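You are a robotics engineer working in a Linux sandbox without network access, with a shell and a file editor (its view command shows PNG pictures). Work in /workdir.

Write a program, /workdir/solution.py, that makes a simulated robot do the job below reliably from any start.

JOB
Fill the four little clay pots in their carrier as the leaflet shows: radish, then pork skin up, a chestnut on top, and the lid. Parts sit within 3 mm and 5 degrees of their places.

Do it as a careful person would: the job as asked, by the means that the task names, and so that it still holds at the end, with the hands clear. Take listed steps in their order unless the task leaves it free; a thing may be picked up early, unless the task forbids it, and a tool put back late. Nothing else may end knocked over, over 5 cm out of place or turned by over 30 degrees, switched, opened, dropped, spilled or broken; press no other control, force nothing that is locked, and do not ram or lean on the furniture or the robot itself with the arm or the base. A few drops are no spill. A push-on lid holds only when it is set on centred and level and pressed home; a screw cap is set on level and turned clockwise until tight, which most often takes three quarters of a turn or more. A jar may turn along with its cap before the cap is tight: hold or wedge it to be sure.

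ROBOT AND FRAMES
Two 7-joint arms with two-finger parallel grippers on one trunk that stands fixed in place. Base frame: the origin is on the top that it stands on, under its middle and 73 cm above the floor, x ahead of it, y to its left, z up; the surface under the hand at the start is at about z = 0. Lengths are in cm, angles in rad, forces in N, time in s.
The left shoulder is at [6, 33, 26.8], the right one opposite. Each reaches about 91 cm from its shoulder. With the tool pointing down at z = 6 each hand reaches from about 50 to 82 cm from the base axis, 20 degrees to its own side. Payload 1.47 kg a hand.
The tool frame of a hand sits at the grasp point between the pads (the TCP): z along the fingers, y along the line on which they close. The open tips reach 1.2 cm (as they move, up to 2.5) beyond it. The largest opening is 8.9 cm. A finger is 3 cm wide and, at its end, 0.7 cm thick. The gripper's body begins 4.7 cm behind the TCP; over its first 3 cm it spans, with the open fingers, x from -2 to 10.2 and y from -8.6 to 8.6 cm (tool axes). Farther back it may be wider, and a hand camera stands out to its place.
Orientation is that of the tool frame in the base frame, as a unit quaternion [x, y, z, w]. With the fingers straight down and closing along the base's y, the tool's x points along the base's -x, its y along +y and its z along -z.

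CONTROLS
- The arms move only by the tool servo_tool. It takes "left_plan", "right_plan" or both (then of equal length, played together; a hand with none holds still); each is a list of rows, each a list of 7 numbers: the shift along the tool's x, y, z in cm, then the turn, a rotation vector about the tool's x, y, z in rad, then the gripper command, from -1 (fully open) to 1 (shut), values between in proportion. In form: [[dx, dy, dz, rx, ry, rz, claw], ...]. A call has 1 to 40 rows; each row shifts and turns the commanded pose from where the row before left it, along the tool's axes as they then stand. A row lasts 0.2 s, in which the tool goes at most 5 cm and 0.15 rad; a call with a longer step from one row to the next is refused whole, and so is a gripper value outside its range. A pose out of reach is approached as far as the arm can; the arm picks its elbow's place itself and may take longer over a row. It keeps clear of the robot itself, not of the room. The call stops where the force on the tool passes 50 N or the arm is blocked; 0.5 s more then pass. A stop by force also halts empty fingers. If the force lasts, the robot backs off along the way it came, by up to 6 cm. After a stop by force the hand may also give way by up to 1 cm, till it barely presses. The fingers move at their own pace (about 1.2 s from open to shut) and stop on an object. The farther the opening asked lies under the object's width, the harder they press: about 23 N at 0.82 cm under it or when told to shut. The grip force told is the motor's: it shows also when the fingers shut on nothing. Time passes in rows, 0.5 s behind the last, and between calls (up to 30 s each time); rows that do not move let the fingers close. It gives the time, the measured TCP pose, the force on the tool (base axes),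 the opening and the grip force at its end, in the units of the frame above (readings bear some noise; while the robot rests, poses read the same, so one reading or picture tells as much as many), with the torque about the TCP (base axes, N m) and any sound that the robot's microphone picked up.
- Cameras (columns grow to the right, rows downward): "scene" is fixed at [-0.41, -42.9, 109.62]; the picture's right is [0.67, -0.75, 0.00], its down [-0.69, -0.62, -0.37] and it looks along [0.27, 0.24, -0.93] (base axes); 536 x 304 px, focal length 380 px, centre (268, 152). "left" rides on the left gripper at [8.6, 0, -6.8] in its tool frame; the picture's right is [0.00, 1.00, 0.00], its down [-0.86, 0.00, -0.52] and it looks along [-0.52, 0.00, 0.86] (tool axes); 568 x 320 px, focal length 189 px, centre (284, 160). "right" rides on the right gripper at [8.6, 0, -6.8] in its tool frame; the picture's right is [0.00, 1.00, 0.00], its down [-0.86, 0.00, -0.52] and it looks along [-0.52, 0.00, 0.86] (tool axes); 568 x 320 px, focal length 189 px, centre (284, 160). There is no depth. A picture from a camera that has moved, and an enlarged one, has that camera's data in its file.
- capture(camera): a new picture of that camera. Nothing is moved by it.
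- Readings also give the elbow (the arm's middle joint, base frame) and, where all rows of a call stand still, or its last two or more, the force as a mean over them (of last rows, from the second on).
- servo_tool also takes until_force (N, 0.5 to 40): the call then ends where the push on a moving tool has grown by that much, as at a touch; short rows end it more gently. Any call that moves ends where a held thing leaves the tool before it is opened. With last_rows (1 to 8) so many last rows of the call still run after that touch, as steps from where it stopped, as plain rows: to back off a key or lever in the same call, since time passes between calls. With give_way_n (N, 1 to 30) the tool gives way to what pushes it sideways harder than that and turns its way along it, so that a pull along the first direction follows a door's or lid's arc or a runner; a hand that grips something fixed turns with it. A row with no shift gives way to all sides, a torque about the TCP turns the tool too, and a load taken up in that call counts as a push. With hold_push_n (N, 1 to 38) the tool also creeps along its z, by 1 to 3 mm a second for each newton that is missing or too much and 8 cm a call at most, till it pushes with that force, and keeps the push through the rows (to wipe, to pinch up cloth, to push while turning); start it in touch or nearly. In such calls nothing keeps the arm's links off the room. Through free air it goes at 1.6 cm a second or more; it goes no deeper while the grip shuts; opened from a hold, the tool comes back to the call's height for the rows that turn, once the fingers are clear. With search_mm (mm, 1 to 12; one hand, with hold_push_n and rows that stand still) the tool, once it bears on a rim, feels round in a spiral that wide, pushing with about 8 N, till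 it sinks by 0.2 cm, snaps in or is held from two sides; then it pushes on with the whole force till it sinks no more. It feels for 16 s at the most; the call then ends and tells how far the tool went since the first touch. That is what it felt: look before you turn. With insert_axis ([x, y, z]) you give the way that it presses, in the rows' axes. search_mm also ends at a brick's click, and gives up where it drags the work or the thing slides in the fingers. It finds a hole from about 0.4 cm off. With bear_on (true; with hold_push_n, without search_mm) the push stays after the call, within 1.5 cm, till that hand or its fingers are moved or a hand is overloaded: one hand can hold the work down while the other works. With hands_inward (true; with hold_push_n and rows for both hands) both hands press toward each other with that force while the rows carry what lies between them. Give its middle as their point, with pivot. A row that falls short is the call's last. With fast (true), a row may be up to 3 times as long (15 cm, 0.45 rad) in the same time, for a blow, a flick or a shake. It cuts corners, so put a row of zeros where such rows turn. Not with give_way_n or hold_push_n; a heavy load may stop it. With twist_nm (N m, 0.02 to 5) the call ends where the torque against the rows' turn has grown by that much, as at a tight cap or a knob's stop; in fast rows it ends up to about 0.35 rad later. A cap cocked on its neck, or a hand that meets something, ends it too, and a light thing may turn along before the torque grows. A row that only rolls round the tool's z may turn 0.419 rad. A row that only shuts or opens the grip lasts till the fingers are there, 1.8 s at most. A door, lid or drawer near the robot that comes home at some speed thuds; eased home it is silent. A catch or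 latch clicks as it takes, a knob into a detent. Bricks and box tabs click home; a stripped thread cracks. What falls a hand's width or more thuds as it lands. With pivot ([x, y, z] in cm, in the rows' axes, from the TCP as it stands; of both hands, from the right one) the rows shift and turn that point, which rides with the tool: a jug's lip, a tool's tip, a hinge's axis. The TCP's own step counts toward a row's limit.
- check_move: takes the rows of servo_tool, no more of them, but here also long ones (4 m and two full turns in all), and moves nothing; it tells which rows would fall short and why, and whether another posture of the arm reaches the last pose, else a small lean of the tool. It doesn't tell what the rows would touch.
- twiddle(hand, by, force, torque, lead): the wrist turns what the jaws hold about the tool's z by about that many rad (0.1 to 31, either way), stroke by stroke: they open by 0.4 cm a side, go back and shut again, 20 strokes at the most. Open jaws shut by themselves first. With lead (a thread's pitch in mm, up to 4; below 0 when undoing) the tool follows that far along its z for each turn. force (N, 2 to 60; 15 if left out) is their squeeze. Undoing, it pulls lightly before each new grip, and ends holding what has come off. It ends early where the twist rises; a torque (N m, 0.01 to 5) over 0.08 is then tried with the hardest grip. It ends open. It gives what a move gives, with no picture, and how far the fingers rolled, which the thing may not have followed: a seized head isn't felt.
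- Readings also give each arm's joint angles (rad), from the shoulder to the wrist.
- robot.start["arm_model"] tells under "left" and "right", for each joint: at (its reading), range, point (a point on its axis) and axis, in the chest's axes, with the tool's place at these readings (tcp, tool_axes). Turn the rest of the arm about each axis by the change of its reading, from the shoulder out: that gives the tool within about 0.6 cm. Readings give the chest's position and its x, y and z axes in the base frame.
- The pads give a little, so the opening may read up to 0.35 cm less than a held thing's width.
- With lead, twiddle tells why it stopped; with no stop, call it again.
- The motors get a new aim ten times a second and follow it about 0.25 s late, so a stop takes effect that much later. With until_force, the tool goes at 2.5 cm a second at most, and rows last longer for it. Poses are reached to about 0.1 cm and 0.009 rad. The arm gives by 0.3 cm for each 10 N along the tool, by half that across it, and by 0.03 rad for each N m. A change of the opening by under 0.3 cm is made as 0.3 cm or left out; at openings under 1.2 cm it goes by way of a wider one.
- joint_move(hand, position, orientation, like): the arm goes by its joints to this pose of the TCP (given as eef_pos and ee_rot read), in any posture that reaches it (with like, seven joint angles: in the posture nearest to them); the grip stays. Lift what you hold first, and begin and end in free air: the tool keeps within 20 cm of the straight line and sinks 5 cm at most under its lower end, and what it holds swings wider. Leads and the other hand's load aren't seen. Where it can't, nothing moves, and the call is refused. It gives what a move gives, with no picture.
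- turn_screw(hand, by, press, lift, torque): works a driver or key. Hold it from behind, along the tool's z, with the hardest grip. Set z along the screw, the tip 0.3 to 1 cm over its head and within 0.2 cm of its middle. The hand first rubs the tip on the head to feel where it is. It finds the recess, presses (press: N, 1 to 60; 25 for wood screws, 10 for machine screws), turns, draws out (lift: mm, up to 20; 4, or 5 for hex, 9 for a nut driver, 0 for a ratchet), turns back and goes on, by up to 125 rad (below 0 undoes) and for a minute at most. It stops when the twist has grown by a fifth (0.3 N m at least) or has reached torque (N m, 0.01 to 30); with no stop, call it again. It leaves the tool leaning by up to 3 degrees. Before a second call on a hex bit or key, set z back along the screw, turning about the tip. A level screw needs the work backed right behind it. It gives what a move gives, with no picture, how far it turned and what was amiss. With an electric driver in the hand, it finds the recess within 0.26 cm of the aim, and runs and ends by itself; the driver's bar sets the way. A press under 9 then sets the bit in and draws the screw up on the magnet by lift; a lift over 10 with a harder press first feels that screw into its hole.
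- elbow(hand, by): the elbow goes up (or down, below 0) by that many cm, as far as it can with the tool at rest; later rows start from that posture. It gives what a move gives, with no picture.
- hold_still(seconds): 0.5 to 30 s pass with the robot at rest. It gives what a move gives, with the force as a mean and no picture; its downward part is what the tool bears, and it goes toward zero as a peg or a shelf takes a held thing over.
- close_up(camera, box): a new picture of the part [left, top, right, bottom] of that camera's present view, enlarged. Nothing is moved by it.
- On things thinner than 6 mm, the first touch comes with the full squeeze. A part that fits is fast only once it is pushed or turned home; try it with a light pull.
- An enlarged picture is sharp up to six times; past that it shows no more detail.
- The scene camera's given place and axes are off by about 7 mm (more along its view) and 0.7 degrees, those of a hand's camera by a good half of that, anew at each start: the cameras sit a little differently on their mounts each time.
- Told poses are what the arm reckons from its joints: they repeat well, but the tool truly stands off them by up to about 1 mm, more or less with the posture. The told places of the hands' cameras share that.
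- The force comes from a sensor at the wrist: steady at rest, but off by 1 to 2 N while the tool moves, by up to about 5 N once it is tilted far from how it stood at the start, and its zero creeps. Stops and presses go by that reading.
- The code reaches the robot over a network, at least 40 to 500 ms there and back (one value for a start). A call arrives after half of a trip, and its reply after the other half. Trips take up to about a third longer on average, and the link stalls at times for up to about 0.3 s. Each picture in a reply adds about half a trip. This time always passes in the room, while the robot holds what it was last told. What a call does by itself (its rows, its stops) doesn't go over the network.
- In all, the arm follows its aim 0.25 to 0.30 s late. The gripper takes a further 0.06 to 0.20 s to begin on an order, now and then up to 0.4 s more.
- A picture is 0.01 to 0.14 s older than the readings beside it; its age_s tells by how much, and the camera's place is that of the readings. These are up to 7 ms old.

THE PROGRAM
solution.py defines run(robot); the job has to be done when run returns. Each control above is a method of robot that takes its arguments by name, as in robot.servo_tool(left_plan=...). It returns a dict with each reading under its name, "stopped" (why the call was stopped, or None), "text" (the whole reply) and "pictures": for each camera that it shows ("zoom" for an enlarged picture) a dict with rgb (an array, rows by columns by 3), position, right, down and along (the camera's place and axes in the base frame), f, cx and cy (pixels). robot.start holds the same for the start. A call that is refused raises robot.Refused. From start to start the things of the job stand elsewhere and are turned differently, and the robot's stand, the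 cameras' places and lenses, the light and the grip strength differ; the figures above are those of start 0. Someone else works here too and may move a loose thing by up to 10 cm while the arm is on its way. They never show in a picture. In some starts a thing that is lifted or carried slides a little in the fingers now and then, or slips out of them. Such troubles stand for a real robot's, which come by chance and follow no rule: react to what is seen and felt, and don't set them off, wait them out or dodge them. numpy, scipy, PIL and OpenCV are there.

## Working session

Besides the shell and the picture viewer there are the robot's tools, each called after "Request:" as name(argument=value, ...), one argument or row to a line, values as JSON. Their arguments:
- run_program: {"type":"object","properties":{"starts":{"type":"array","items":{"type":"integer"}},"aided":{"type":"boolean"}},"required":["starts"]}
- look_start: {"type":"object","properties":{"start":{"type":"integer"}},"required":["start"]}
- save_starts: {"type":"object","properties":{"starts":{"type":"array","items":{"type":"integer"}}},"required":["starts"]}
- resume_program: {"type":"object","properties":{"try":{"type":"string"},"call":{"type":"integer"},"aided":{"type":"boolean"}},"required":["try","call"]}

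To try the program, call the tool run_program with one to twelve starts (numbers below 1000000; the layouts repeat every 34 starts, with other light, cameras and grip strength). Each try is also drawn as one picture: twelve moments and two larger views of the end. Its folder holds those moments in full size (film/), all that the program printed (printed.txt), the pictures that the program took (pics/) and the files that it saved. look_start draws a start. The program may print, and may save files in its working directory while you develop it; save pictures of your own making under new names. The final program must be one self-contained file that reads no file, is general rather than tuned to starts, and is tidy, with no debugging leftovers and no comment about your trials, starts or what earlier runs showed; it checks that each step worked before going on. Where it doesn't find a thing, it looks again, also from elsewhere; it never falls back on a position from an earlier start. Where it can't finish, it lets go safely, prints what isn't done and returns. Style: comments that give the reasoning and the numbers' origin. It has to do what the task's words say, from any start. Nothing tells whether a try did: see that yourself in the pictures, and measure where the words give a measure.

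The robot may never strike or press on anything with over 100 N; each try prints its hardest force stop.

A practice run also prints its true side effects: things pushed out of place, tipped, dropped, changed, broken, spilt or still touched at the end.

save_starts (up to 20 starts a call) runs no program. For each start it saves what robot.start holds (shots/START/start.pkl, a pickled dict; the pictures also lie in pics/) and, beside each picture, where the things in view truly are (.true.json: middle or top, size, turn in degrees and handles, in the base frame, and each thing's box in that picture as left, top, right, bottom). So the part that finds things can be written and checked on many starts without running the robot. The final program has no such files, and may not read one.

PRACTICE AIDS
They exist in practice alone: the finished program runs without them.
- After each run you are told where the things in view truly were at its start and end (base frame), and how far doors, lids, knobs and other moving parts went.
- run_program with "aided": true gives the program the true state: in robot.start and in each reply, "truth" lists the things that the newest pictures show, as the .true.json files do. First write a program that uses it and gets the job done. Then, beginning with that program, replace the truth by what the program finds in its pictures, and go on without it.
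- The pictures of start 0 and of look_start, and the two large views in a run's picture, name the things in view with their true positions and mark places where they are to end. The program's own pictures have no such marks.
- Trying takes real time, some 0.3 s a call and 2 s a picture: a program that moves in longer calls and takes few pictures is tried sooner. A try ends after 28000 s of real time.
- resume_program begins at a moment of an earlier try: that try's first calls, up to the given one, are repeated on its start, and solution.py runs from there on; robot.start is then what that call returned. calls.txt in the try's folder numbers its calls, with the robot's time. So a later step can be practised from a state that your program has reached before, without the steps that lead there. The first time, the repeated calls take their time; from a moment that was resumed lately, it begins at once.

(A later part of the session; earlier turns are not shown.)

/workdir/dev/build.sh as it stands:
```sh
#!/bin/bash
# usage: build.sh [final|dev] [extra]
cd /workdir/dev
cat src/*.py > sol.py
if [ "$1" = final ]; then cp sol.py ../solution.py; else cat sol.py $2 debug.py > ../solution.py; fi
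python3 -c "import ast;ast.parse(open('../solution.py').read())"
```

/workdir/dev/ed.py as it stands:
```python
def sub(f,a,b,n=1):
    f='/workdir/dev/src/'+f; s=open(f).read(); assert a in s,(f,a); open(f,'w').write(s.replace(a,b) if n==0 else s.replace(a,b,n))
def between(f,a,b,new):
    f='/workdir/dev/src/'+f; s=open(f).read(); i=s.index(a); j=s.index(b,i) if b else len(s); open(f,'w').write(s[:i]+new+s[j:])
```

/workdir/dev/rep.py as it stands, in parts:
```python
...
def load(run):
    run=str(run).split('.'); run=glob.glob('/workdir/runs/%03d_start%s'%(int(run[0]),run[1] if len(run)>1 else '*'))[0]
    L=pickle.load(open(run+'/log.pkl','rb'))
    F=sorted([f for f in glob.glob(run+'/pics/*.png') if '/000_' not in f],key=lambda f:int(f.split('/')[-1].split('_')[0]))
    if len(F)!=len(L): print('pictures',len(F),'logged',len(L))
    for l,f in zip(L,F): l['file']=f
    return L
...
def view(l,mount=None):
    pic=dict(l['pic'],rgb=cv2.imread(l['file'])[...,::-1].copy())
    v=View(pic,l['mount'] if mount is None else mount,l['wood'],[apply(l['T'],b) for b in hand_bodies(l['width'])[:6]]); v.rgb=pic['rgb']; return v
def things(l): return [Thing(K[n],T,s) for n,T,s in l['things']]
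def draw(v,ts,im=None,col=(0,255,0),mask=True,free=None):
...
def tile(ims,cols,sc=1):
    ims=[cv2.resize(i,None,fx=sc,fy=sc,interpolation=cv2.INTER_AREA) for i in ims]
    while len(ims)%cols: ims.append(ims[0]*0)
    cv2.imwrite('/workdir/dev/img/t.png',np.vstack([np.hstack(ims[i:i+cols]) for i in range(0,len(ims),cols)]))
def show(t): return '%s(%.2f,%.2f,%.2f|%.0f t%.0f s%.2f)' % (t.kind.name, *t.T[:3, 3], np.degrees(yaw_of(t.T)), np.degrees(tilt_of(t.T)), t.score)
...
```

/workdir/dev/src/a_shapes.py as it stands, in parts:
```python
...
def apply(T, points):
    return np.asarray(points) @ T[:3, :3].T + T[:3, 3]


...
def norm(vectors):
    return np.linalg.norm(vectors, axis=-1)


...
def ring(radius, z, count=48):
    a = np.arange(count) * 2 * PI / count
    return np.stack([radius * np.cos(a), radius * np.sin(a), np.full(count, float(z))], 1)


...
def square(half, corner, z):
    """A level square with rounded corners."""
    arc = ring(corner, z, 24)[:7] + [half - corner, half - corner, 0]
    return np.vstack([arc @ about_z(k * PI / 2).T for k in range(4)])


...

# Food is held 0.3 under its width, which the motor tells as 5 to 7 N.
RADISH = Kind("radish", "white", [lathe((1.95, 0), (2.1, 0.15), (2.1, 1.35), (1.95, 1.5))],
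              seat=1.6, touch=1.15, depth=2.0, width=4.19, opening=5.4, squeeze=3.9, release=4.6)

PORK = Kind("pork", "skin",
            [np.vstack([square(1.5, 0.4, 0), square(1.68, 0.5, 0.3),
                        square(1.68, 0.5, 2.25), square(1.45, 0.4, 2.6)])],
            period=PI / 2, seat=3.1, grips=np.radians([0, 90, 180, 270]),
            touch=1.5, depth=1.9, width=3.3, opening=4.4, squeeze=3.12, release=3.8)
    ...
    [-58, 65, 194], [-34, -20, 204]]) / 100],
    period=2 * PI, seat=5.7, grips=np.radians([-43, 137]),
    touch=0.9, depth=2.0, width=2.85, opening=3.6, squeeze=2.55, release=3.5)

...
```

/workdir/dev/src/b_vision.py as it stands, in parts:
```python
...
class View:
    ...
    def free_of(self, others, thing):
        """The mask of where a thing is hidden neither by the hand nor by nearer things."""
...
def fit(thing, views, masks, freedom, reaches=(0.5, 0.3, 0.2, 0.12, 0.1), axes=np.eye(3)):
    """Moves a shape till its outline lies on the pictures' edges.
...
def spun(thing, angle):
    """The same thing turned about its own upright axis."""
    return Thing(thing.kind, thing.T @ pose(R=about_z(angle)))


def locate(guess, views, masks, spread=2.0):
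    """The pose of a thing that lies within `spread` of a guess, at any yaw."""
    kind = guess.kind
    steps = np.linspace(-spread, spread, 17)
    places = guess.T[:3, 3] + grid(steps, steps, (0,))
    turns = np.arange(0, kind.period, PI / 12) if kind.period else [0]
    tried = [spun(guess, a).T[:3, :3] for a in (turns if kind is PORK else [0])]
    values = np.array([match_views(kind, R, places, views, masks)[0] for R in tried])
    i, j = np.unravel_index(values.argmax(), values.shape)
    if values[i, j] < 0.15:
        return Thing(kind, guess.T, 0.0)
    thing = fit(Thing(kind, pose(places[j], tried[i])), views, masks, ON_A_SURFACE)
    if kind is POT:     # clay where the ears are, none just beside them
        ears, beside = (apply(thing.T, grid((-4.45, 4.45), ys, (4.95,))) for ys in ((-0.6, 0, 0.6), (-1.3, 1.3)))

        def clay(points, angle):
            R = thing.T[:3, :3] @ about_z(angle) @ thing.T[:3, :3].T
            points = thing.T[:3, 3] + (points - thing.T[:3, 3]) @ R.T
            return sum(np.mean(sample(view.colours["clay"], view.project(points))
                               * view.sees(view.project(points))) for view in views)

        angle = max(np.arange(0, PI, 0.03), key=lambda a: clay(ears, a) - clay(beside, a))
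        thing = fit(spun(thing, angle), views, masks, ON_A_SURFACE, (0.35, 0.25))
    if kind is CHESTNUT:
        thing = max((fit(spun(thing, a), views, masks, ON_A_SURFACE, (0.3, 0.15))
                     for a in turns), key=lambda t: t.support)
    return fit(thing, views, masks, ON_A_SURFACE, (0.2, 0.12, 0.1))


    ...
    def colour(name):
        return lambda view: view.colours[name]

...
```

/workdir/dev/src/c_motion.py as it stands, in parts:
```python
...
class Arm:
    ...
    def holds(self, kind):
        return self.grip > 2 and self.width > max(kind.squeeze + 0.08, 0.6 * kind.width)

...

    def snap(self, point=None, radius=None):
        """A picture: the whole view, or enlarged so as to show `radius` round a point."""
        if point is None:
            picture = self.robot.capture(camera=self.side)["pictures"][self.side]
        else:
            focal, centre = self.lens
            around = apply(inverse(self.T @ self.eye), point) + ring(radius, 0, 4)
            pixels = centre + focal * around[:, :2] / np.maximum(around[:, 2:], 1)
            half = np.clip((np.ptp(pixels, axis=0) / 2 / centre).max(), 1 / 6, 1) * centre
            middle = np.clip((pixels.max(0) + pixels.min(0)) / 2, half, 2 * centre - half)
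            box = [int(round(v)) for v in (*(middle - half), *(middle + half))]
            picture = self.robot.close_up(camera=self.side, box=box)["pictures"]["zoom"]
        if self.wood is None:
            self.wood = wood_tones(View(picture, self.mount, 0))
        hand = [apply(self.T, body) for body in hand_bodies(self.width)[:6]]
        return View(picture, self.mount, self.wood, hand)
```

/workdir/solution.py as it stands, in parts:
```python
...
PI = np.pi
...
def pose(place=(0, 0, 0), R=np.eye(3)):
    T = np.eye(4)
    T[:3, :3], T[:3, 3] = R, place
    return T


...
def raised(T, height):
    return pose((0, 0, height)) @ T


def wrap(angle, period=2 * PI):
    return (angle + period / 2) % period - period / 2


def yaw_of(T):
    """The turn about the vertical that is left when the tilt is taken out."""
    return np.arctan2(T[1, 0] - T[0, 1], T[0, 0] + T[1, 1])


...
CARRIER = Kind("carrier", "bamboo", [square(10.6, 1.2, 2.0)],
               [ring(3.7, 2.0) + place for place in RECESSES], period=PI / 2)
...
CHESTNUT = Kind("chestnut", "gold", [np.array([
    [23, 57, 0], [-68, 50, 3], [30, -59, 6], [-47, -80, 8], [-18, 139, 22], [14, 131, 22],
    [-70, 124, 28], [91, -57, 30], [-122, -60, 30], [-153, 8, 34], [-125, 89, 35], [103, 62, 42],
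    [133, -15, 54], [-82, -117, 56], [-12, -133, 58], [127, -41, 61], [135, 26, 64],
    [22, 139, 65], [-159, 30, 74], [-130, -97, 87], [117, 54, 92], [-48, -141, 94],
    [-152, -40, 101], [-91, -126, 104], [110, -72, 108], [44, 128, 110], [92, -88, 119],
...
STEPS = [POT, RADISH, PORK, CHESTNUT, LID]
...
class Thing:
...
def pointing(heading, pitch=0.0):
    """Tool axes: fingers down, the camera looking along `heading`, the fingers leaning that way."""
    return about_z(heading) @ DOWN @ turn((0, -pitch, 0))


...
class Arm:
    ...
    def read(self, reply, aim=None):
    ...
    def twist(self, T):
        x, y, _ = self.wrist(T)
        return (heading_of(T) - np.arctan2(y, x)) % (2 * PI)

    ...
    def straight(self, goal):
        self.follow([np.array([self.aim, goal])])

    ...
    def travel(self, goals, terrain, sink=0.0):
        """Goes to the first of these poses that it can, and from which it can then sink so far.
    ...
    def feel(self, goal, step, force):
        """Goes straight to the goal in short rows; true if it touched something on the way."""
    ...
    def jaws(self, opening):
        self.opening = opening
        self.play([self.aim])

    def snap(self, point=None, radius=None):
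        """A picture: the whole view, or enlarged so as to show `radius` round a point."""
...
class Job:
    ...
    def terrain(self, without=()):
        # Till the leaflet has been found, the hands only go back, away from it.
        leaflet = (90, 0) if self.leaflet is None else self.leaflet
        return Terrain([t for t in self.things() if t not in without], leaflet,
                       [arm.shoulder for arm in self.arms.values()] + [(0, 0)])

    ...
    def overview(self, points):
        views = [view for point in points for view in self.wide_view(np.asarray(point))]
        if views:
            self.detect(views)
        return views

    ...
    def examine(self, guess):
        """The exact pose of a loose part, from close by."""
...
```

View /workdir/dev/img/t.png

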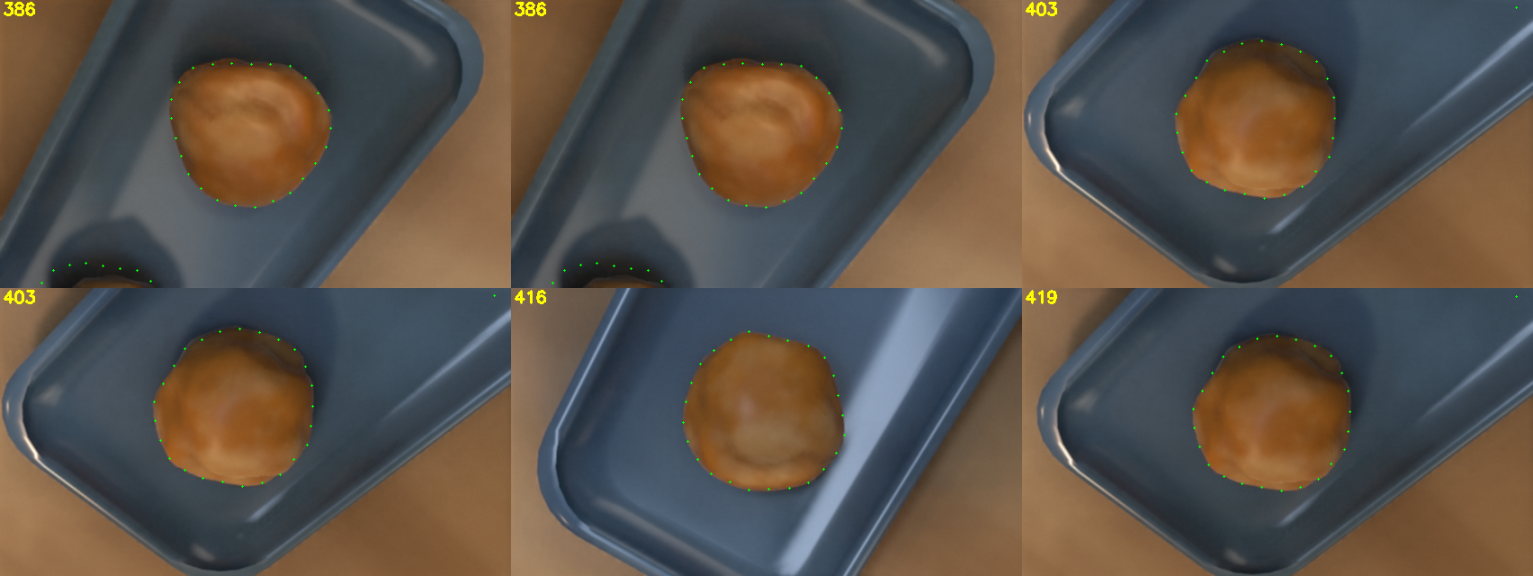

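```bash
cd /workdir && head -12 runs/019_start2/log.txt | cut -c1-200; sed -n 12,16p runs/019_start2/log.txt | cut -c1-200
cat > dev/mkresume.py <<'E'
# mkresume.py RUN.START CALL exp.py  -> solution.py that restores the job's state and runs experiment(job) (or the normal loop)
import sys,pickle,base64,subprocess,zlib
sys.path.insert(0,'/workdir/dev')
from rep import *
run,call=sys.argv[1],int(sys.argv[2])
L=load(run); start=int(run.split('.')[1])
nxt=next((l for l in L if l['n']>call),L[-1])
S=pickle.load(open('/workdir/shots/%d/start.pkl'%(start%34),'rb'))
keep={k:v for k,v in S.items() if k not in('pictures','truth','text')}
keep['pictures']={s:dict(S['pictures'][s],rgb=np.zeros((8,8,3),np.uint8)) for s in('left','right')}
def plain(x):
    if isinstance(x,dict): return {k:plain(v) for k,v in x.items()}
    if isinstance(x,(list,tuple)): return [plain(v) for v in x]
    if isinstance(x,(np.ndarray,np.generic)): return x.tolist()
    return x
st=dict(start=keep,things=nxt['things'],stacks=nxt['stacks'],leaflet=nxt['leaflet'],side=nxt['side'],
  mounts={l['side']:(l['mount'],l['wood']) for l in L if l['n']<=nxt['n']},call=call)
src='''
_STATE = %r
def _restore(robot):
    st = _STATE; now = robot.start; robot.start = st['start']; robot.n = st['call']
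    for p in robot.start['pictures'].values(): p['rgb'] = np.array(p['rgb'], np.uint8)
    job = Job(robot); robot.start = now
    r = robot._r.hold_still(seconds=0.5); robot.n += 1
    for side, arm in job.arms.items():
        arm.read(r); arm.opening = 8.9 if arm.width > 8.5 else arm.width
        if side in st['mounts']: arm.mount, arm.wood = map(np.array, st['mounts'][side])
    K = {k.name: k for k in STEPS + [CARRIER]}
    ts = [Thing(K[n], np.array(T), s) for n, T, s in st['things']]
    job.carrier = ts.pop(0)
    job.stacks = [[ts.pop(0) for _ in range(c)] for c in st['stacks']]
    job.loose = ts; job.leaflet = tuple(st['leaflet']); job.arm = job.arms[st['side']]
    return job
def run(robot):
    experiment(_restore(robot))
'''%plain(st)
open('/workdir/dev/_res.py','w').write(src+open(sys.argv[3]).read())
subprocess.run(['/workdir/dev/build.sh','dev','/workdir/dev/_res.py'])
print('state of picture',nxt['n'],nxt['stacks'],nxt['side'])
E
cat > dev/exp_nut.py <<'E'
def experiment(job):
    arm = job.arm; robot = job.robot
    job.overview([job.carrier.T[:2, 3] + (0, -36)])
    nuts = sorted([t for t in job.loose if t.kind is CHESTNUT and -62 < t.T[1, 3] < -57 and 24 < t.T[0, 3] < 46], key=lambda t: t.T[0, 3])
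    print([show(t) for t in nuts])
    for guess, dirs in zip(nuts, ((-43, 20), (-43, -82), (-82, -43), (20, -43))):
      for d in dirs:
        try:
            guess = thing = job.examine(guess)
            hs = sorted([yaw_of(thing.T) + np.radians(d + k) for k in (0, 180)], key=lambda h: abs(arm.twist(pose(thing.T[:3, 3], pointing(h))) - PI))
            T = pose((*thing.T[:2, 3], 3.0), pointing(hs[0]))
            arm.opening = 3.8
            arm.travel([raised(T, 4.5)], job.terrain())
            arm.jaws(3.8)
            t = arm.feel(raised(T, 1.0), 0.5, 4); print('dir', d, 'closing %.0f' % np.degrees(wrap(hs[0] + PI / 2, PI)), 'first', t, np.round(arm.T[:3, 3], 2), arm.width)
            t = arm.feel(raised(T, -0.4), 0.08, 2); print('touch', t, np.round(arm.T[:3, 3], 2), robot.last['right_force'], robot.last['right_moment'])
            arm.straight(pose((*T[:2, 3], max(3.3, arm.T[2, 3] + 0.25)), T[:3, :3]))
            arm.snap(thing.middle, 4)
            for o in (3.0, 2.7, 2.4, 2.1):
                arm.jaws(o); print('   cmd', o, arm.width, arm.grip, np.round(arm.T[:3, 3], 2), robot.last['right_force'])
                if arm.grip > 5: break
            arm.snap(thing.middle, 4)
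            here = arm.aim
            arm.straight(raised(here, 2)); print('   lifted', arm.width, arm.grip)
            arm.snap(thing.middle + (0, 0, 2), 4)
            arm.straight(here)
            arm.jaws(3.8)
            arm.straight(raised(here, 5))
        except Setback as s: print('SETBACK', s)
      guess = job.examine(guess)
    print('end')
E
python3 dev/mkresume.py 19.2 377 dev/exp_nut.py; sed -n 374,379p runs/019_start2/calls.txt
```

```text
carrier [ 30.55 -21.1  -95.44   1.79]
leaflet [ 52.63 -20.06   1.65]
mount left [ 0.1132  0.2148  0.1954  0.0022 -0.0016 -0.0038] [ 30.86 -20.98] -95.05354277850168 0.9778393351800554
mount right [ 0.1851  0.1775  0.6575  0.005  -0.0025 -0.0107] [ 30.78 -21.03] -95.03291170066498 0.9777003484320558
== pot 61 81.1
examine pot(34.00,-2.56,0.00|-95 t0 s0.72) pot(33.59,-2.34,0.08|-6 t0 s0.87)
gripped pot 7.88 26.7 at [33.58 -2.38  5.66]
held pot shift [ 0.3   0.   -0.12] turn [-0.1  0.1 -0.1] score 0.56
touch True [-0.01 -0.08  0.48]
placed pot(25.23,-25.52,1.05|91 t0 s0.87) off [-0.24  0.06  0.05] yaw 5.9
== pot 90 122.6
examine pot(19.00,-1.56,0.00|-95 t0 s0.71) pot(18.80,-1.36,0.09|20 t0 s0.82)
examine pot(19.00,-1.56,0.00|-95 t0 s0.71) pot(18.80,-1.36,0.09|20 t0 s0.82)
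gripped pot 7.88 28.2 at [18.8  -1.39  5.69]
   pic 107 elbow [10.  6. 40.]
held pot shift [ 0.22 -0.01 -0.11] turn [-0.2  0.9 -0.6] score 0.75
touch True [-0.02  0.01  0.27]
state of picture 380 [3, 3, 3, 3] right
374 481.7 s servo_tool
375 481.9 s check_move
376 483.9 s servo_tool
377 483.9 s close_up
378 484.1 s check_move
379 486.5 s servo_tool
```

Request:
resume_program(
  try="019_start2",
  call=377,
  aided=true,
)

```text
start 2: the program ran to its end; ended at 715 s after 217 calls; force stops 0; side effects: none; picture: runs/020_start2/film.png
truly, at the start (base frame, cm): bamboo carrier middle [30.8, -21.0, 1.0], turned -95.0 degrees; little clay pot middle [18.8, -1.4, 3.1], turned 20.0 degrees; radish round middle [48.0, 13.3, 1.3], turned -90.0 degrees; braised pork square middle [49.3, -19.6, 1.8], turned -86.0 degrees; glazed chestnut middle [25.9, -59.6, 1.4], turned -90.0 degrees; little clay lid middle [21.5, -41.3, 1.9], turned -95.0 degrees; little clay pot middle [12.5, 16.5, 3.1], turned 138.0 degrees; radish round middle [48.0, 6.1, 1.3], turned -90.0 degrees; braised pork square middle [49.3, -26.2, 1.8], turned -96.0 degrees; glazed chestnut middle [31.9, -59.7, 1.4], turned -40.0 degrees; little clay lid middle [34.8, -69.2, 1.9], turned -16.0 degrees; little clay pot middle [33.6, -2.3, 3.1], turned -6.0 degrees; radish round middle [48.0, -1.1, 1.3], turned -90.0 degrees; braised pork square middle [49.3, -32.8, 1.8], turned -88.0 degrees; glazed chestnut middle [37.8, -59.6, 1.4], turned 10.0 degrees; little clay lid middle [36.5, -38.4, 1.9], turned -89.0 degrees
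truly, at the end (base frame, cm): bamboo carrier middle [30.8, -21.0, 1.0], turned -95.0 degrees; little clay pot middle [35.4, -26.6, 4.1], turned 85.0 degrees; radish round middle [36.4, -16.4, 2.4], turned -121.0 degrees; braised pork square middle [25.0, -25.6, 4.4], turned -95.0 degrees; glazed chestnut middle [26.0, -59.7, 1.4], turned -86.0 degrees; little clay lid middle [21.5, -41.3, 1.9], turned -95.0 degrees; little clay pot middle [26.0, -15.3, 4.1], turned 85.0 degrees; radish round middle [35.4, -26.6, 2.4], turned -121.0 degrees; braised pork square middle [25.9, -15.5, 4.4], turned -95.0 degrees; glazed chestnut middle [32.1, -59.8, 1.4], turned -39.0 degrees; little clay lid middle [34.8, -69.2, 1.9], turned -16.0 degrees; little clay pot middle [25.1, -25.6, 4.1], turned -89.0 degrees; radish round middle [25.2, -25.5, 2.4], turned -123.0 degrees; braised pork square middle [36.3, -16.6, 4.4], turned -95.0 degrees; glazed chestnut middle [38.0, -59.6, 1.4], turned 12.0 degrees; little clay lid middle [36.5, -38.4, 1.9], turned -89.0 degrees
end | real 303 s
```

```bash
cd /workdir && cut -c1-200 runs/020_start2/log.txt; ls runs/020_start2/pics | head -5;  ls runs/020_start2/pics | wc -l
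```

```text
['chestnut(26.00,-59.56,0.48|-95 t0 s0.88)', 'chestnut(31.50,-60.06,0.48|-95 t0 s0.80)', 'chestnut(37.50,-60.06,0.48|-95 t0 s0.83)', 'chestnut(43.50,-59.56,0.48|-95 t0 s0.85)']
examine chestnut(26.00,-59.56,0.48|-95 t0 s0.88) chestnut(25.93,-59.72,0.49|-90 t0 s0.86)
dir -43 closing -43 first False [ 25.93 -59.77   3.99] 3.76
touch True [ 25.94 -59.73   3.51] [-0.2, 0.2, 0.2] [0.01, -0.04, -0.02]
   cmd 3.0 2.96 0.0 [ 25.93 -59.75   3.73] [-0.2, 0.1, -0.9]
   cmd 2.7 2.68 0.0 [ 25.93 -59.75   3.72] [-0.1, 0.0, -0.7]
   cmd 2.4 2.6 4.8 [ 25.93 -59.76   3.72] [-0.2, 0.0, -0.8]
   cmd 2.1 2.6 12.5 [ 25.93 -59.75   3.73] [0.1, 0.1, -0.6]
   lifted 2.6 12.9
examine chestnut(25.93,-59.72,0.49|-90 t0 s0.86) chestnut(26.11,-59.77,0.47|-87 t0 s0.89)
dir 20 closing 23 first False [ 26.06 -59.77   3.99] 3.8
touch True [ 26.12 -59.75   2.91] [-0.1, 0.4, 0.2] [-0.02, -0.06, -0.03]
   cmd 3.0 3.0 0.0 [ 26.06 -59.82   3.28] [-0.3, 0.3, -0.6]
   cmd 2.7 2.72 0.0 [ 26.06 -59.82   3.28] [-0.2, 0.0, -0.5]
   cmd 2.4 2.6 4.5 [ 26.06 -59.82   3.28] [0.0, -0.1, -0.3]
   cmd 2.1 2.6 12.2 [ 26.06 -59.82   3.28] [-0.4, 0.1, -0.2]
   lifted 2.6 12.1
examine chestnut(26.11,-59.77,0.47|-87 t0 s0.89) chestnut(26.02,-59.83,0.44|-86 t0 s0.88)
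examine chestnut(31.50,-60.06,0.48|-95 t0 s0.80) chestnut(31.94,-59.75,0.43|-41 t0 s0.88)
dir -43 closing 6 first False [ 31.91 -59.78   4.03] 3.76
touch True [ 31.99 -59.74   2.93] [0.1, 0.0, 0.1] [0.02, -0.01, -0.02]
   cmd 3.0 2.96 0.1 [ 31.95 -59.74   3.27] [-0.2, 0.1, -0.5]
   cmd 2.7 2.68 0.0 [ 31.94 -59.74   3.27] [-0.3, 0.2, -0.7]
   cmd 2.4 2.6 5.4 [ 31.94 -59.74   3.26] [-0.3, 0.3, -0.5]
   lifted 2.6 5.0
examine chestnut(31.94,-59.75,0.43|-41 t0 s0.88) chestnut(32.01,-59.75,0.45|-40 t0 s0.92)
dir -82 closing -32 first False [ 32.01 -59.74   4.01] 3.8
touch True [ 31.99 -59.73   3.5 ] [-0.3, 0.4, 0.1] [-0.02, -0.04, -0.02]
   cmd 3.0 3.0 0.1 [ 31.98 -59.74   3.7 ] [-0.2, 0.4, -0.4]
   cmd 2.7 2.72 0.8 [ 31.98 -59.74   3.71] [-0.3, 0.4, -0.2]
   cmd 2.4 2.64 4.8 [ 31.98 -59.74   3.75] [-0.5, 0.6, 0.1]
   cmd 2.1 2.64 12.2 [ 32.01 -59.77   3.77] [-0.6, 0.6, 0.2]
   lifted 2.52 10.0
examine chestnut(32.01,-59.75,0.45|-40 t0 s0.92) chestnut(32.15,-59.86,0.44|-40 t0 s0.89)
examine chestnut(37.50,-60.06,0.48|-95 t0 s0.83) chestnut(37.89,-59.60,0.50|10 t0 s0.91)
dir -82 closing 18 first False [ 37.86 -59.61   4.  ] 3.76
touch True [ 37.89 -59.63   2.93] [0.0, 0.3, -0.2] [-0.02, 0.01, -0.01]
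   cmd 3.0 2.96 0.0 [ 37.86 -59.59   3.28] [0.0, 0.5, -0.7]
   cmd 2.7 2.84 4.1 [ 37.86 -59.59   3.28] [-0.1, 0.4, -0.5]
   cmd 2.4 2.84 10.4 [ 37.86 -59.59   3.28] [-0.2, 0.4, -0.3]
   lifted 2.84 9.8
examine chestnut(37.89,-59.60,0.50|10 t0 s0.91) chestnut(37.96,-59.59,0.43|8 t0 s0.92)
dir -43 closing 55 first False [ 37.97 -59.57   4.02] 3.76
touch True [ 37.99 -59.6    3.51] [0.1, 0.3, 0.1] [0.0, 0.02, -0.02]
   cmd 3.0 2.96 0.1 [ 37.97 -59.6    3.73] [-0.2, 0.1, -0.5]
   cmd 2.7 2.68 0.2 [ 37.97 -59.6    3.73] [-0.2, 0.0, -0.4]
   cmd 2.4 2.56 3.6 [ 37.97 -59.59   3.82] [-0.3, 0.1, -0.6]
   cmd 2.1 2.56 9.9 [ 37.98 -59.6    3.82] [-0.6, 0.5, 1.9]
   lifted 2.56 9.6
examine chestnut(37.96,-59.59,0.43|8 t0 s0.92) chestnut(38.02,-59.50,0.46|13 t0 s0.90)
examine chestnut(43.50,-59.56,0.48|-95 t0 s0.85) chestnut(43.66,-59.40,0.42|59 t0 s0.84)
dir 20 closing -11 first False [ 43.6  -59.42   3.89] 3.8
touch True [ 43.65 -59.45   2.93] [0.0, 0.4, -0.2] [-0.02, -0.05, -0.02]
   cmd 3.0 3.0 0.1 [ 43.67 -59.4    3.26] [0.1, 0.0, -0.3]
   cmd 2.7 2.68 0.0 [ 43.67 -59.4    3.25] [-0.1, 0.4, -0.1]
   cmd 2.4 2.6 4.6 [ 43.67 -59.4    3.26] [0.0, 0.2, 0.2]
   cmd 2.1 2.6 13.4 [ 43.67 -59.4    3.26] [-0.1, 0.1, 0.1]
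   lifted 2.6 13.3
examine chestnut(43.66,-59.40,0.42|59 t0 s0.84) chestnut(43.73,-59.41,0.50|61 t0 s0.90)
dir -43 closing -72 first False [ 43.68 -59.41   3.98] 3.84
touch True [ 43.74 -59.46   3.52] [0.3, 0.2, 0.2] [0.02, 0.04, -0.01]
   cmd 3.0 2.96 0.1 [ 43.7  -59.31   3.76] [0.2, 0.1, -0.3]
   cmd 2.7 2.64 0.0 [ 43.7  -59.31   3.75] [0.2, -0.1, -0.4]
   cmd 2.4 2.6 6.1 [ 43.71 -59.3    3.74] [-0.1, -0.1, 0.3]
   lifted 2.6 6.0
examine chestnut(43.73,-59.41,0.50|61 t0 s0.90) chestnut(43.65,-59.25,0.45|63 t0 s0.90)
end
real {'check_move': 11, 'servo_tool': 240, 'capture': 1, 'close_up': 46} cpu 5
422_zoom.json
422_zoom.png
426_right.json
426_right.png
429_zoom.json
100
```

```bash
cd /workdir && cat > dev/t3.py <<'E'
import sys; sys.path.insert(0,'dev')
from rep import *
L=load('19.2'); ims=[]
for i,l in enumerate(L):
    if l['load'] and l['load'][0] in ('pot','pork','radish'):
        v=view(l); t=Thing(K[l['load'][0]],l['T']@l['load'][1]); im=draw(v,[t]); cv2.putText(im,str(l['n']),(3,16),0,0.6,(0,255,255),2); ims.append(im)
print(len(ims))
tile([ims[i] for i in (0,1,3,4,8,9)],3,1)
E
python3 dev/t3.py
```

```text
12
```

View /workdir/dev/img/t.png

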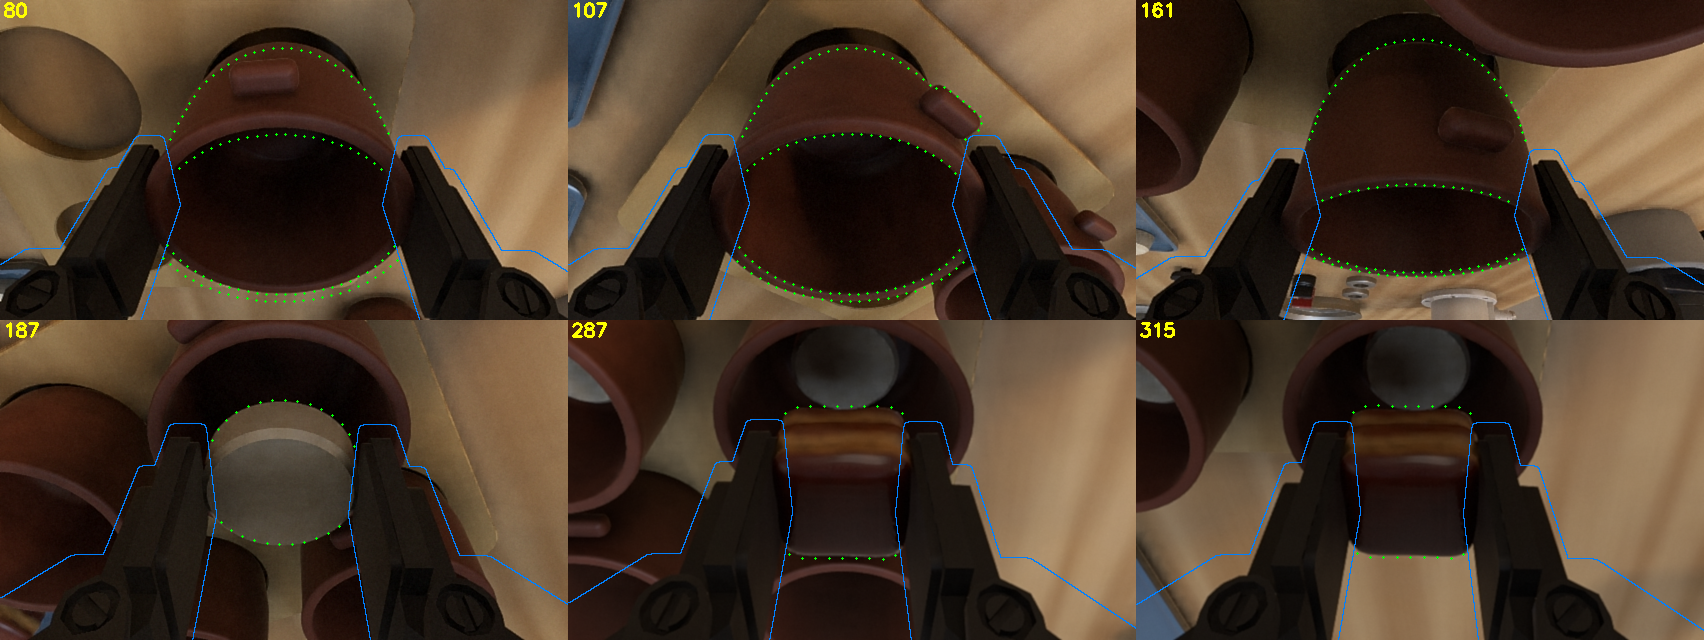

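```bash
cd /workdir && cat > dev/t3.py <<'E'
import sys; sys.path.insert(0,'dev')
from rep import *
ims=[]
for r,ns in (('19.2',(295,323,350,194)),('19.1',(312,340,367,394,210))):
  L=load(r)
  for n in ns:
    l=min(L,key=lambda l:abs(l['n']-n)); v=view(l); t=things(l)[-1]; print(l['n'],show(t))
    im=v.rgb[...,::-1].copy(); im=(255*(im/255)**0.6).astype(np.uint8); im=draw(v,[t],im); cv2.putText(im,str(l['n']),(3,16),0,0.6,(0,255,255),2); ims.append(im)
tile(ims,3,1)
E
python3 dev/t3.py
```

```text
295 pork(25.17,-25.57,3.10|-95 t0 s0.00)
323 pork(26.03,-15.30,3.10|-95 t0 s0.00)
350 pork(36.39,-16.43,3.10|-95 t0 s0.00)
194 radish(25.23,-25.52,1.60|-95 t0 s0.00)
313 chestnut(-4.50,6.07,0.00|-93 t0 s0.41)
341 pork(31.50,45.57,0.00|-93 t0 s0.48)
367 pork(31.50,45.57,0.00|-93 t0 s0.48)
394 pork(33.09,-14.98,3.10|-93 t0 s0.00)
209 chestnut(43.50,40.57,0.00|-93 t0 s0.49)
```

View /workdir/dev/img/t.png

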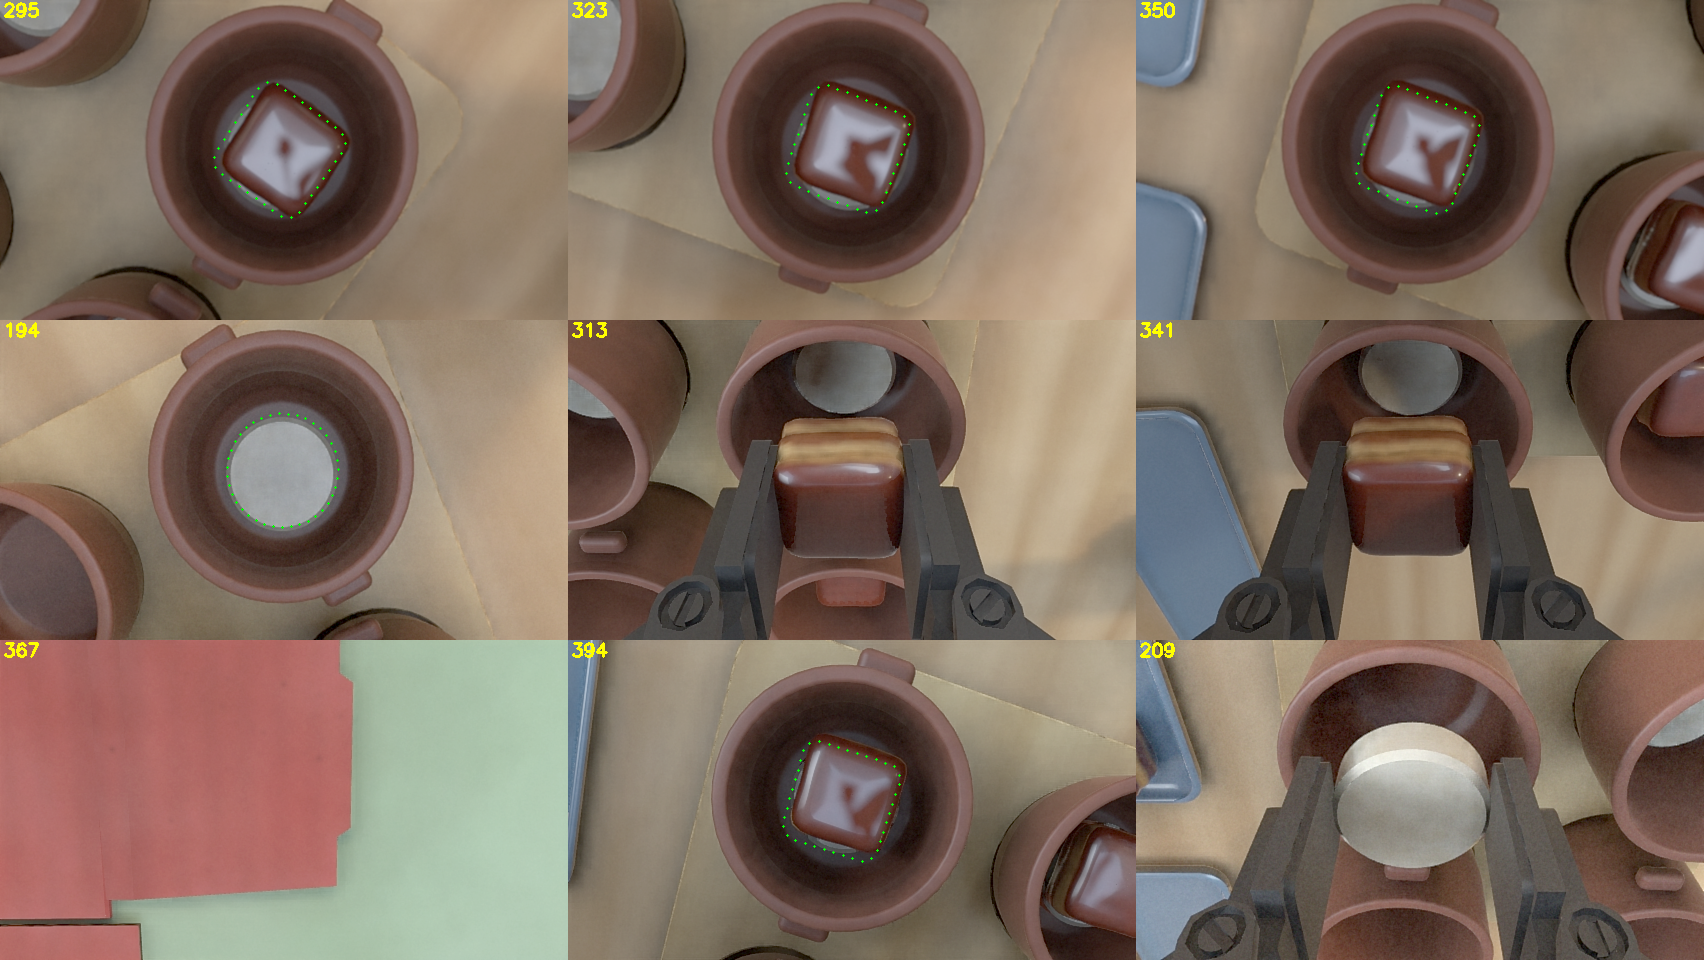

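```bash
cd /workdir && python3 dev/shape.py pork 19.1 19.2 && cp dev/img/t.png dev/img/t1.png && python3 dev/shape.py radish 19.1 19.2 && python3 -c "
import cv2,numpy as np
a=cv2.imread('dev/img/t1.png');b=cv2.imread('dev/img/t.png');cv2.imwrite('dev/img/t.png',np.hstack([a,b]))"
```

```text
10
[1.41, 0.37, 1.69, 0.57, 0.58, 1.66, 0.6, 2.36, 1.46, 0.51, 2.65] med 0.0157 scores [0.8  0.76 0.79 0.15 0.33 0.78 0.78 0.77 0.78 0.78] z [0.5  0.52 0.51 0.42 0.58 0.46 0.57 0.55 0.52 0.59]
[1.43, 0.39, 1.71, 0.59, 0.63, 1.67, 0.62, 2.37, 1.46, 0.52, 2.65] med 0.0156 scores [0.88 0.84 0.85 0.17 0.23 0.84 0.87 0.86 0.85 0.84] z [0.47 0.48 0.48 0.33 0.48 0.43 0.52 0.51 0.47 0.52]
[1.43, 0.4, 1.68, 0.59, 0.55, 1.67, 0.61, 2.35, 1.43, 0.52, 2.69] med 0.0142 scores [0.89 0.84 0.86 0.15 0.25 0.85 0.88 0.85 0.85 0.83] z [0.47 0.48 0.47 0.27 0.5  0.42 0.52 0.51 0.47 0.51]
[1.43, 0.39, 1.7, 0.58, 0.6, 1.67, 0.62, 2.37, 1.44, 0.54, 2.68] med 0.0147 scores [0.89 0.84 0.87 0.13 0.26 0.85 0.87 0.85 0.84 0.82] z [0.47 0.48 0.47 0.24 0.52 0.42 0.52 0.5  0.47 0.51]
pork(47.16,-11.09,0.47|-84 t0 s0.89) pork(47.35,-24.26,0.48|-87 t0 s0.84) pork(47.39,-30.88,0.47|-92 t0 s0.87) pork(15.24,-71.53,0.24|-50 t0 s0.13) pork(24.06,-71.52,0.52|-88 t0 s0.26) pork(47.26,-17.70,0.42|-4 t0 s0.85) pork(49.27,-19.64,0.52|-85 t0 s0.87) pork(49.29,-26.24,0.50|-95 t0 s0.85)
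8
[1.95, 2.08, 2.11, 1.95] med 0.007 scores [0.98 0.97 0.94 0.98 0.97 0.92 0.96 0.93] z [0.52 0.57 0.56 0.54 0.58 0.59 0.55 0.58]
[1.95, 2.08, 2.11, 1.95] med 0.0065 scores [0.98 0.96 0.94 0.98 0.96 0.92 0.95 0.91] z [0.48 0.53 0.52 0.5  0.54 0.55 0.51 0.55]
[1.95, 2.09, 2.11, 1.95] med 0.007 scores [0.99 0.96 0.94 0.98 0.96 0.92 0.96 0.91] z [0.47 0.53 0.52 0.49 0.54 0.54 0.51 0.54]
[1.95, 2.09, 2.11, 1.95] med 0.007 scores [0.99 0.97 0.94 0.99 0.97 0.93 0.97 0.92] z [0.47 0.53 0.52 0.49 0.54 0.55 0.51 0.54]
radish(47.94,1.55,0.47|-89 t0 s0.99) radish(47.95,8.74,0.53|-98 t0 s0.97) radish(47.96,15.92,0.52|-90 t0 s0.94) radish(47.96,23.14,0.49|-89 t0 s0.99) radish(48.02,-1.08,0.54|-97 t0 s0.97) radish(48.03,-8.30,0.55|-100 t0 s0.93) radish(48.04,6.11,0.51|-97 t0 s0.97) radish(48.01,13.31,0.54|-96 t0 s0.92)
```

View /workdir/dev/img/t.png

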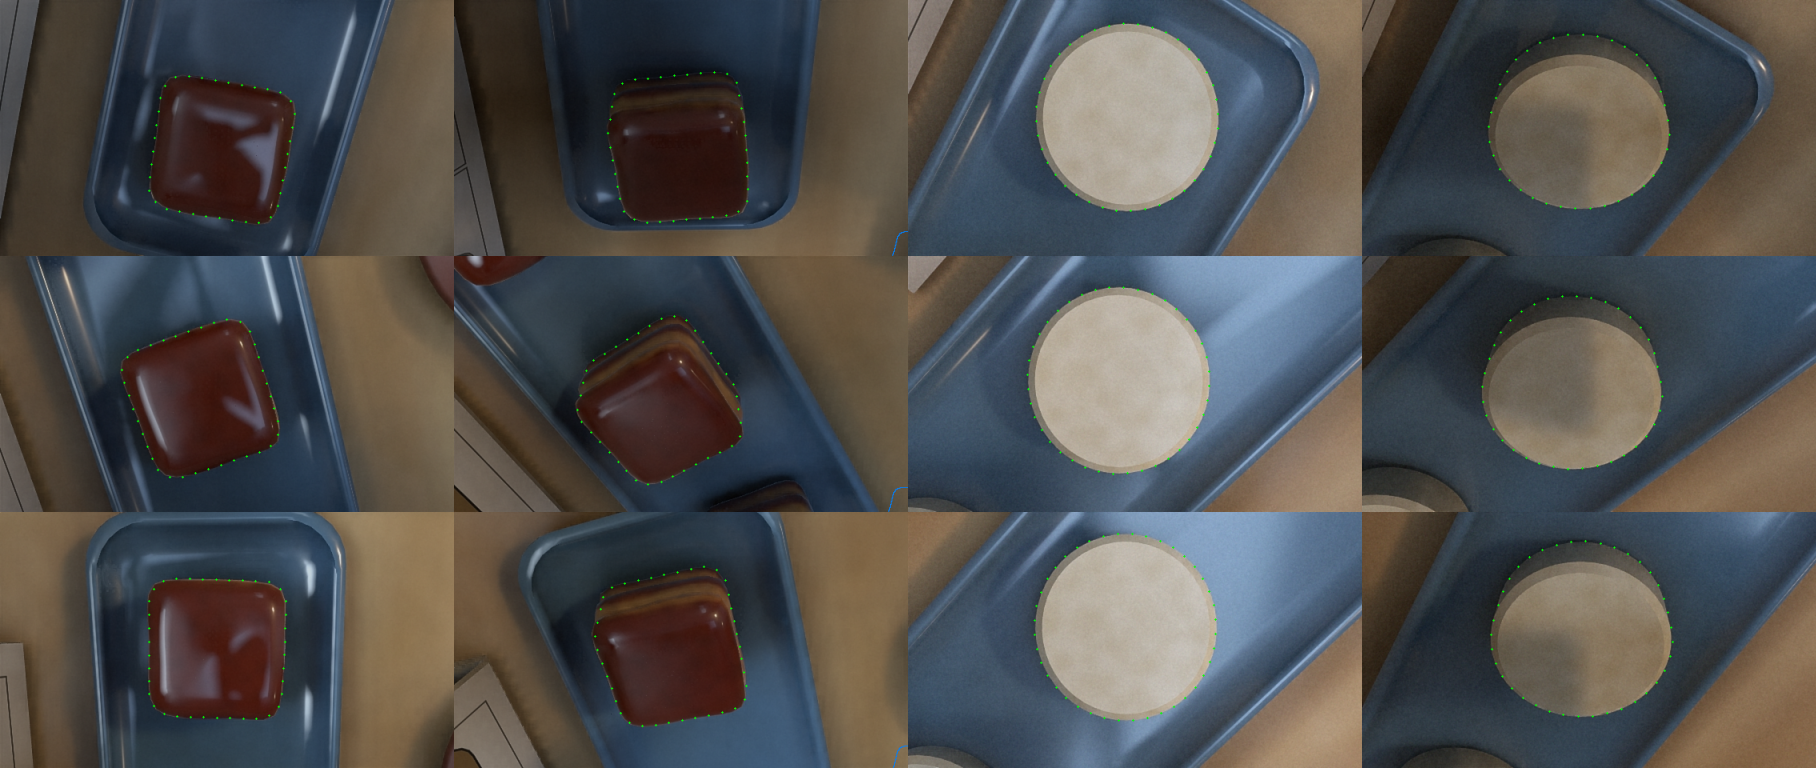

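```bash
cd /workdir && cat > /tmp/e1.py <<'E'
from ed import *
sub('a_shapes.py','''[np.vstack([square(1.5, 0.4, 0), square(1.68, 0.5, 0.3),
                        square(1.68, 0.5, 2.25), square(1.45, 0.4, 2.6)])]''','''[np.vstack([square(1.43, 0.39, 0), square(1.7, 0.58, 0.6),
                        square(1.67, 0.62, 2.37), square(1.44, 0.54, 2.66)])]''')
sub('a_shapes.py','squeeze=3.9, release=4.6','squeeze=4.0, release=4.6')
sub('a_shapes.py','# Food is held 0.3 under its width, which the motor tells as 5 to 7 N.','# Food is held 0.2 under its width, which the motor tells as 4 to 7 N.')
sub('a_shapes.py','''grips=np.radians([-43, 137]),
    touch=0.9, depth=2.0, width=2.85, opening=3.6, squeeze=2.55, release=3.5)''','''grips=np.radians([-43, 137, 20, 200, -82, 98]),
    touch=0.9, depth=1.9, width=2.7, opening=3.6, squeeze=2.7, release=3.3)''')
sub('c_motion.py','''        return self.grip > 2 and self.width > max(kind.squeeze + 0.08, 0.6 * kind.width)''','''        return self.grip > 2 and self.width > max(self.opening + 0.06, 0.6 * kind.width)''')
sub('c_motion.py','''    def snap(self''','''    def grasp(self, kind):
        """Shuts the jaws by the least steps that they make, till they hold."""
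        for step in range(3):
            self.jaws(max(kind.squeeze - 0.3 * step, 0))
            if self.grip > 2.8:
                break
        return self.holds(kind) and abs(self.width - kind.width) < 0.35

    def snap(self''')
sub('b_vision.py','''def locate(guess''','''def refit(guess, views, masks, freedom, shift=0.5, swing=0.2):
    """The best fit from first guesses round a pose: gloss can fool the search by colour."""
    shifts = np.vstack([np.zeros(3), ring(shift, 0, 6)])
    fits = [fit(spun(Thing(guess.kind, pose(s) @ guess.T), a), views, masks, freedom, (0.3, 0.2, 0.12))
            for s in shifts for a in ((0, swing, -swing) if guess.kind.period else (0,))]
    return fit(max(fits, key=lambda t: t.score), views, masks, freedom, (0.12, 0.1))


def locate(guess''')
E
PYTHONPATH=dev python3 /tmp/e1.py && dev/build.sh dev && cat > dev/t3.py <<'E'
import sys; sys.path.insert(0,'dev')
from rep import *
import time
ims=[]
for r in ('19.2','19.1'):
  L=load(r)
  for l in L:
    ts=things(l)
    if not ts or l['load'] or l['point'] is None: continue
    t=ts[-1]
    if t.score!=0 or t.kind not in (PORK,RADISH): continue
    v=view(l); m=[v.free_of(ts,t)]; t0=time.time()
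    a=refit(t,[v],m,(1,1,1.5,.004,.004,.3))
    tr=[x for x in l['truth'] if t.kind.name in x['name']]
    tr=min(tr,key=lambda x:norm(np.array(x['middle'])-t.middle))
    # slide along the sight line back to the seat
    eye=v.camera[:3,3]; top=apply(a.T,(0,0,t.kind.height)); p=eye+(top-eye)*(t.kind.seat+t.kind.height-eye[2])/(top[2]-eye[2])
    print(l['n'],show(t),show(a),np.round(p[:2],2),tr['middle'],[tr[k] for k in tr if 'turn' in k],'%.1fs'%(time.time()-t0))
E
python3 dev/t3.py
```

```text
Traceback (most recent call last):
  File "/workdir/dev/t3.py", line 15, in <module>
    tr=min(tr,key=lambda x:norm(np.array(x['middle'])-t.middle))
  File "/workdir/dev/t3.py", line 15, in <lambda>
    tr=min(tr,key=lambda x:norm(np.array(x['middle'])-t.middle))
                                         ~^^^^^^^^^^
KeyError: 'middle'
```

```bash
cd /workdir && python3 -c "
import sys; sys.path.insert(0,'dev')
from rep import *
print(load('19.2')[30]['truth'][:2])"; sed -i "s/x\['middle'\]/x['middle_cm']/; s/tr\['middle'\]/tr['middle_cm']/" dev/t3.py; python3 dev/t3.py
```

```text
[{'name': 'bamboo carrier', 'centre': [30.8, -21.0, 1.0], 'size': [21.2, 21.2, 2.0], 'yaw': -95.0, 'tilt': 0, 'foot_top_z': [0.0, 2.0]}, {'name': 'little clay pot', 'centre': [35.4, -26.6, 4.1], 'size': [9.4, 7.9, 6.2], 'yaw': 85.0, 'tilt': 0, 'foot_top_z': [1.0, 7.2]}]Traceback (most recent call last):
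  File "/workdir/dev/t3.py", line 15, in <module>
    tr=min(tr,key=lambda x:norm(np.array(x['middle_cm'])-t.middle))
  File "/workdir/dev/t3.py", line 15, in <lambda>
    tr=min(tr,key=lambda x:norm(np.array(x['middle_cm'])-t.middle))
                                         ~^^^^^^^^^^^^^
KeyError: 'middle_cm'
```

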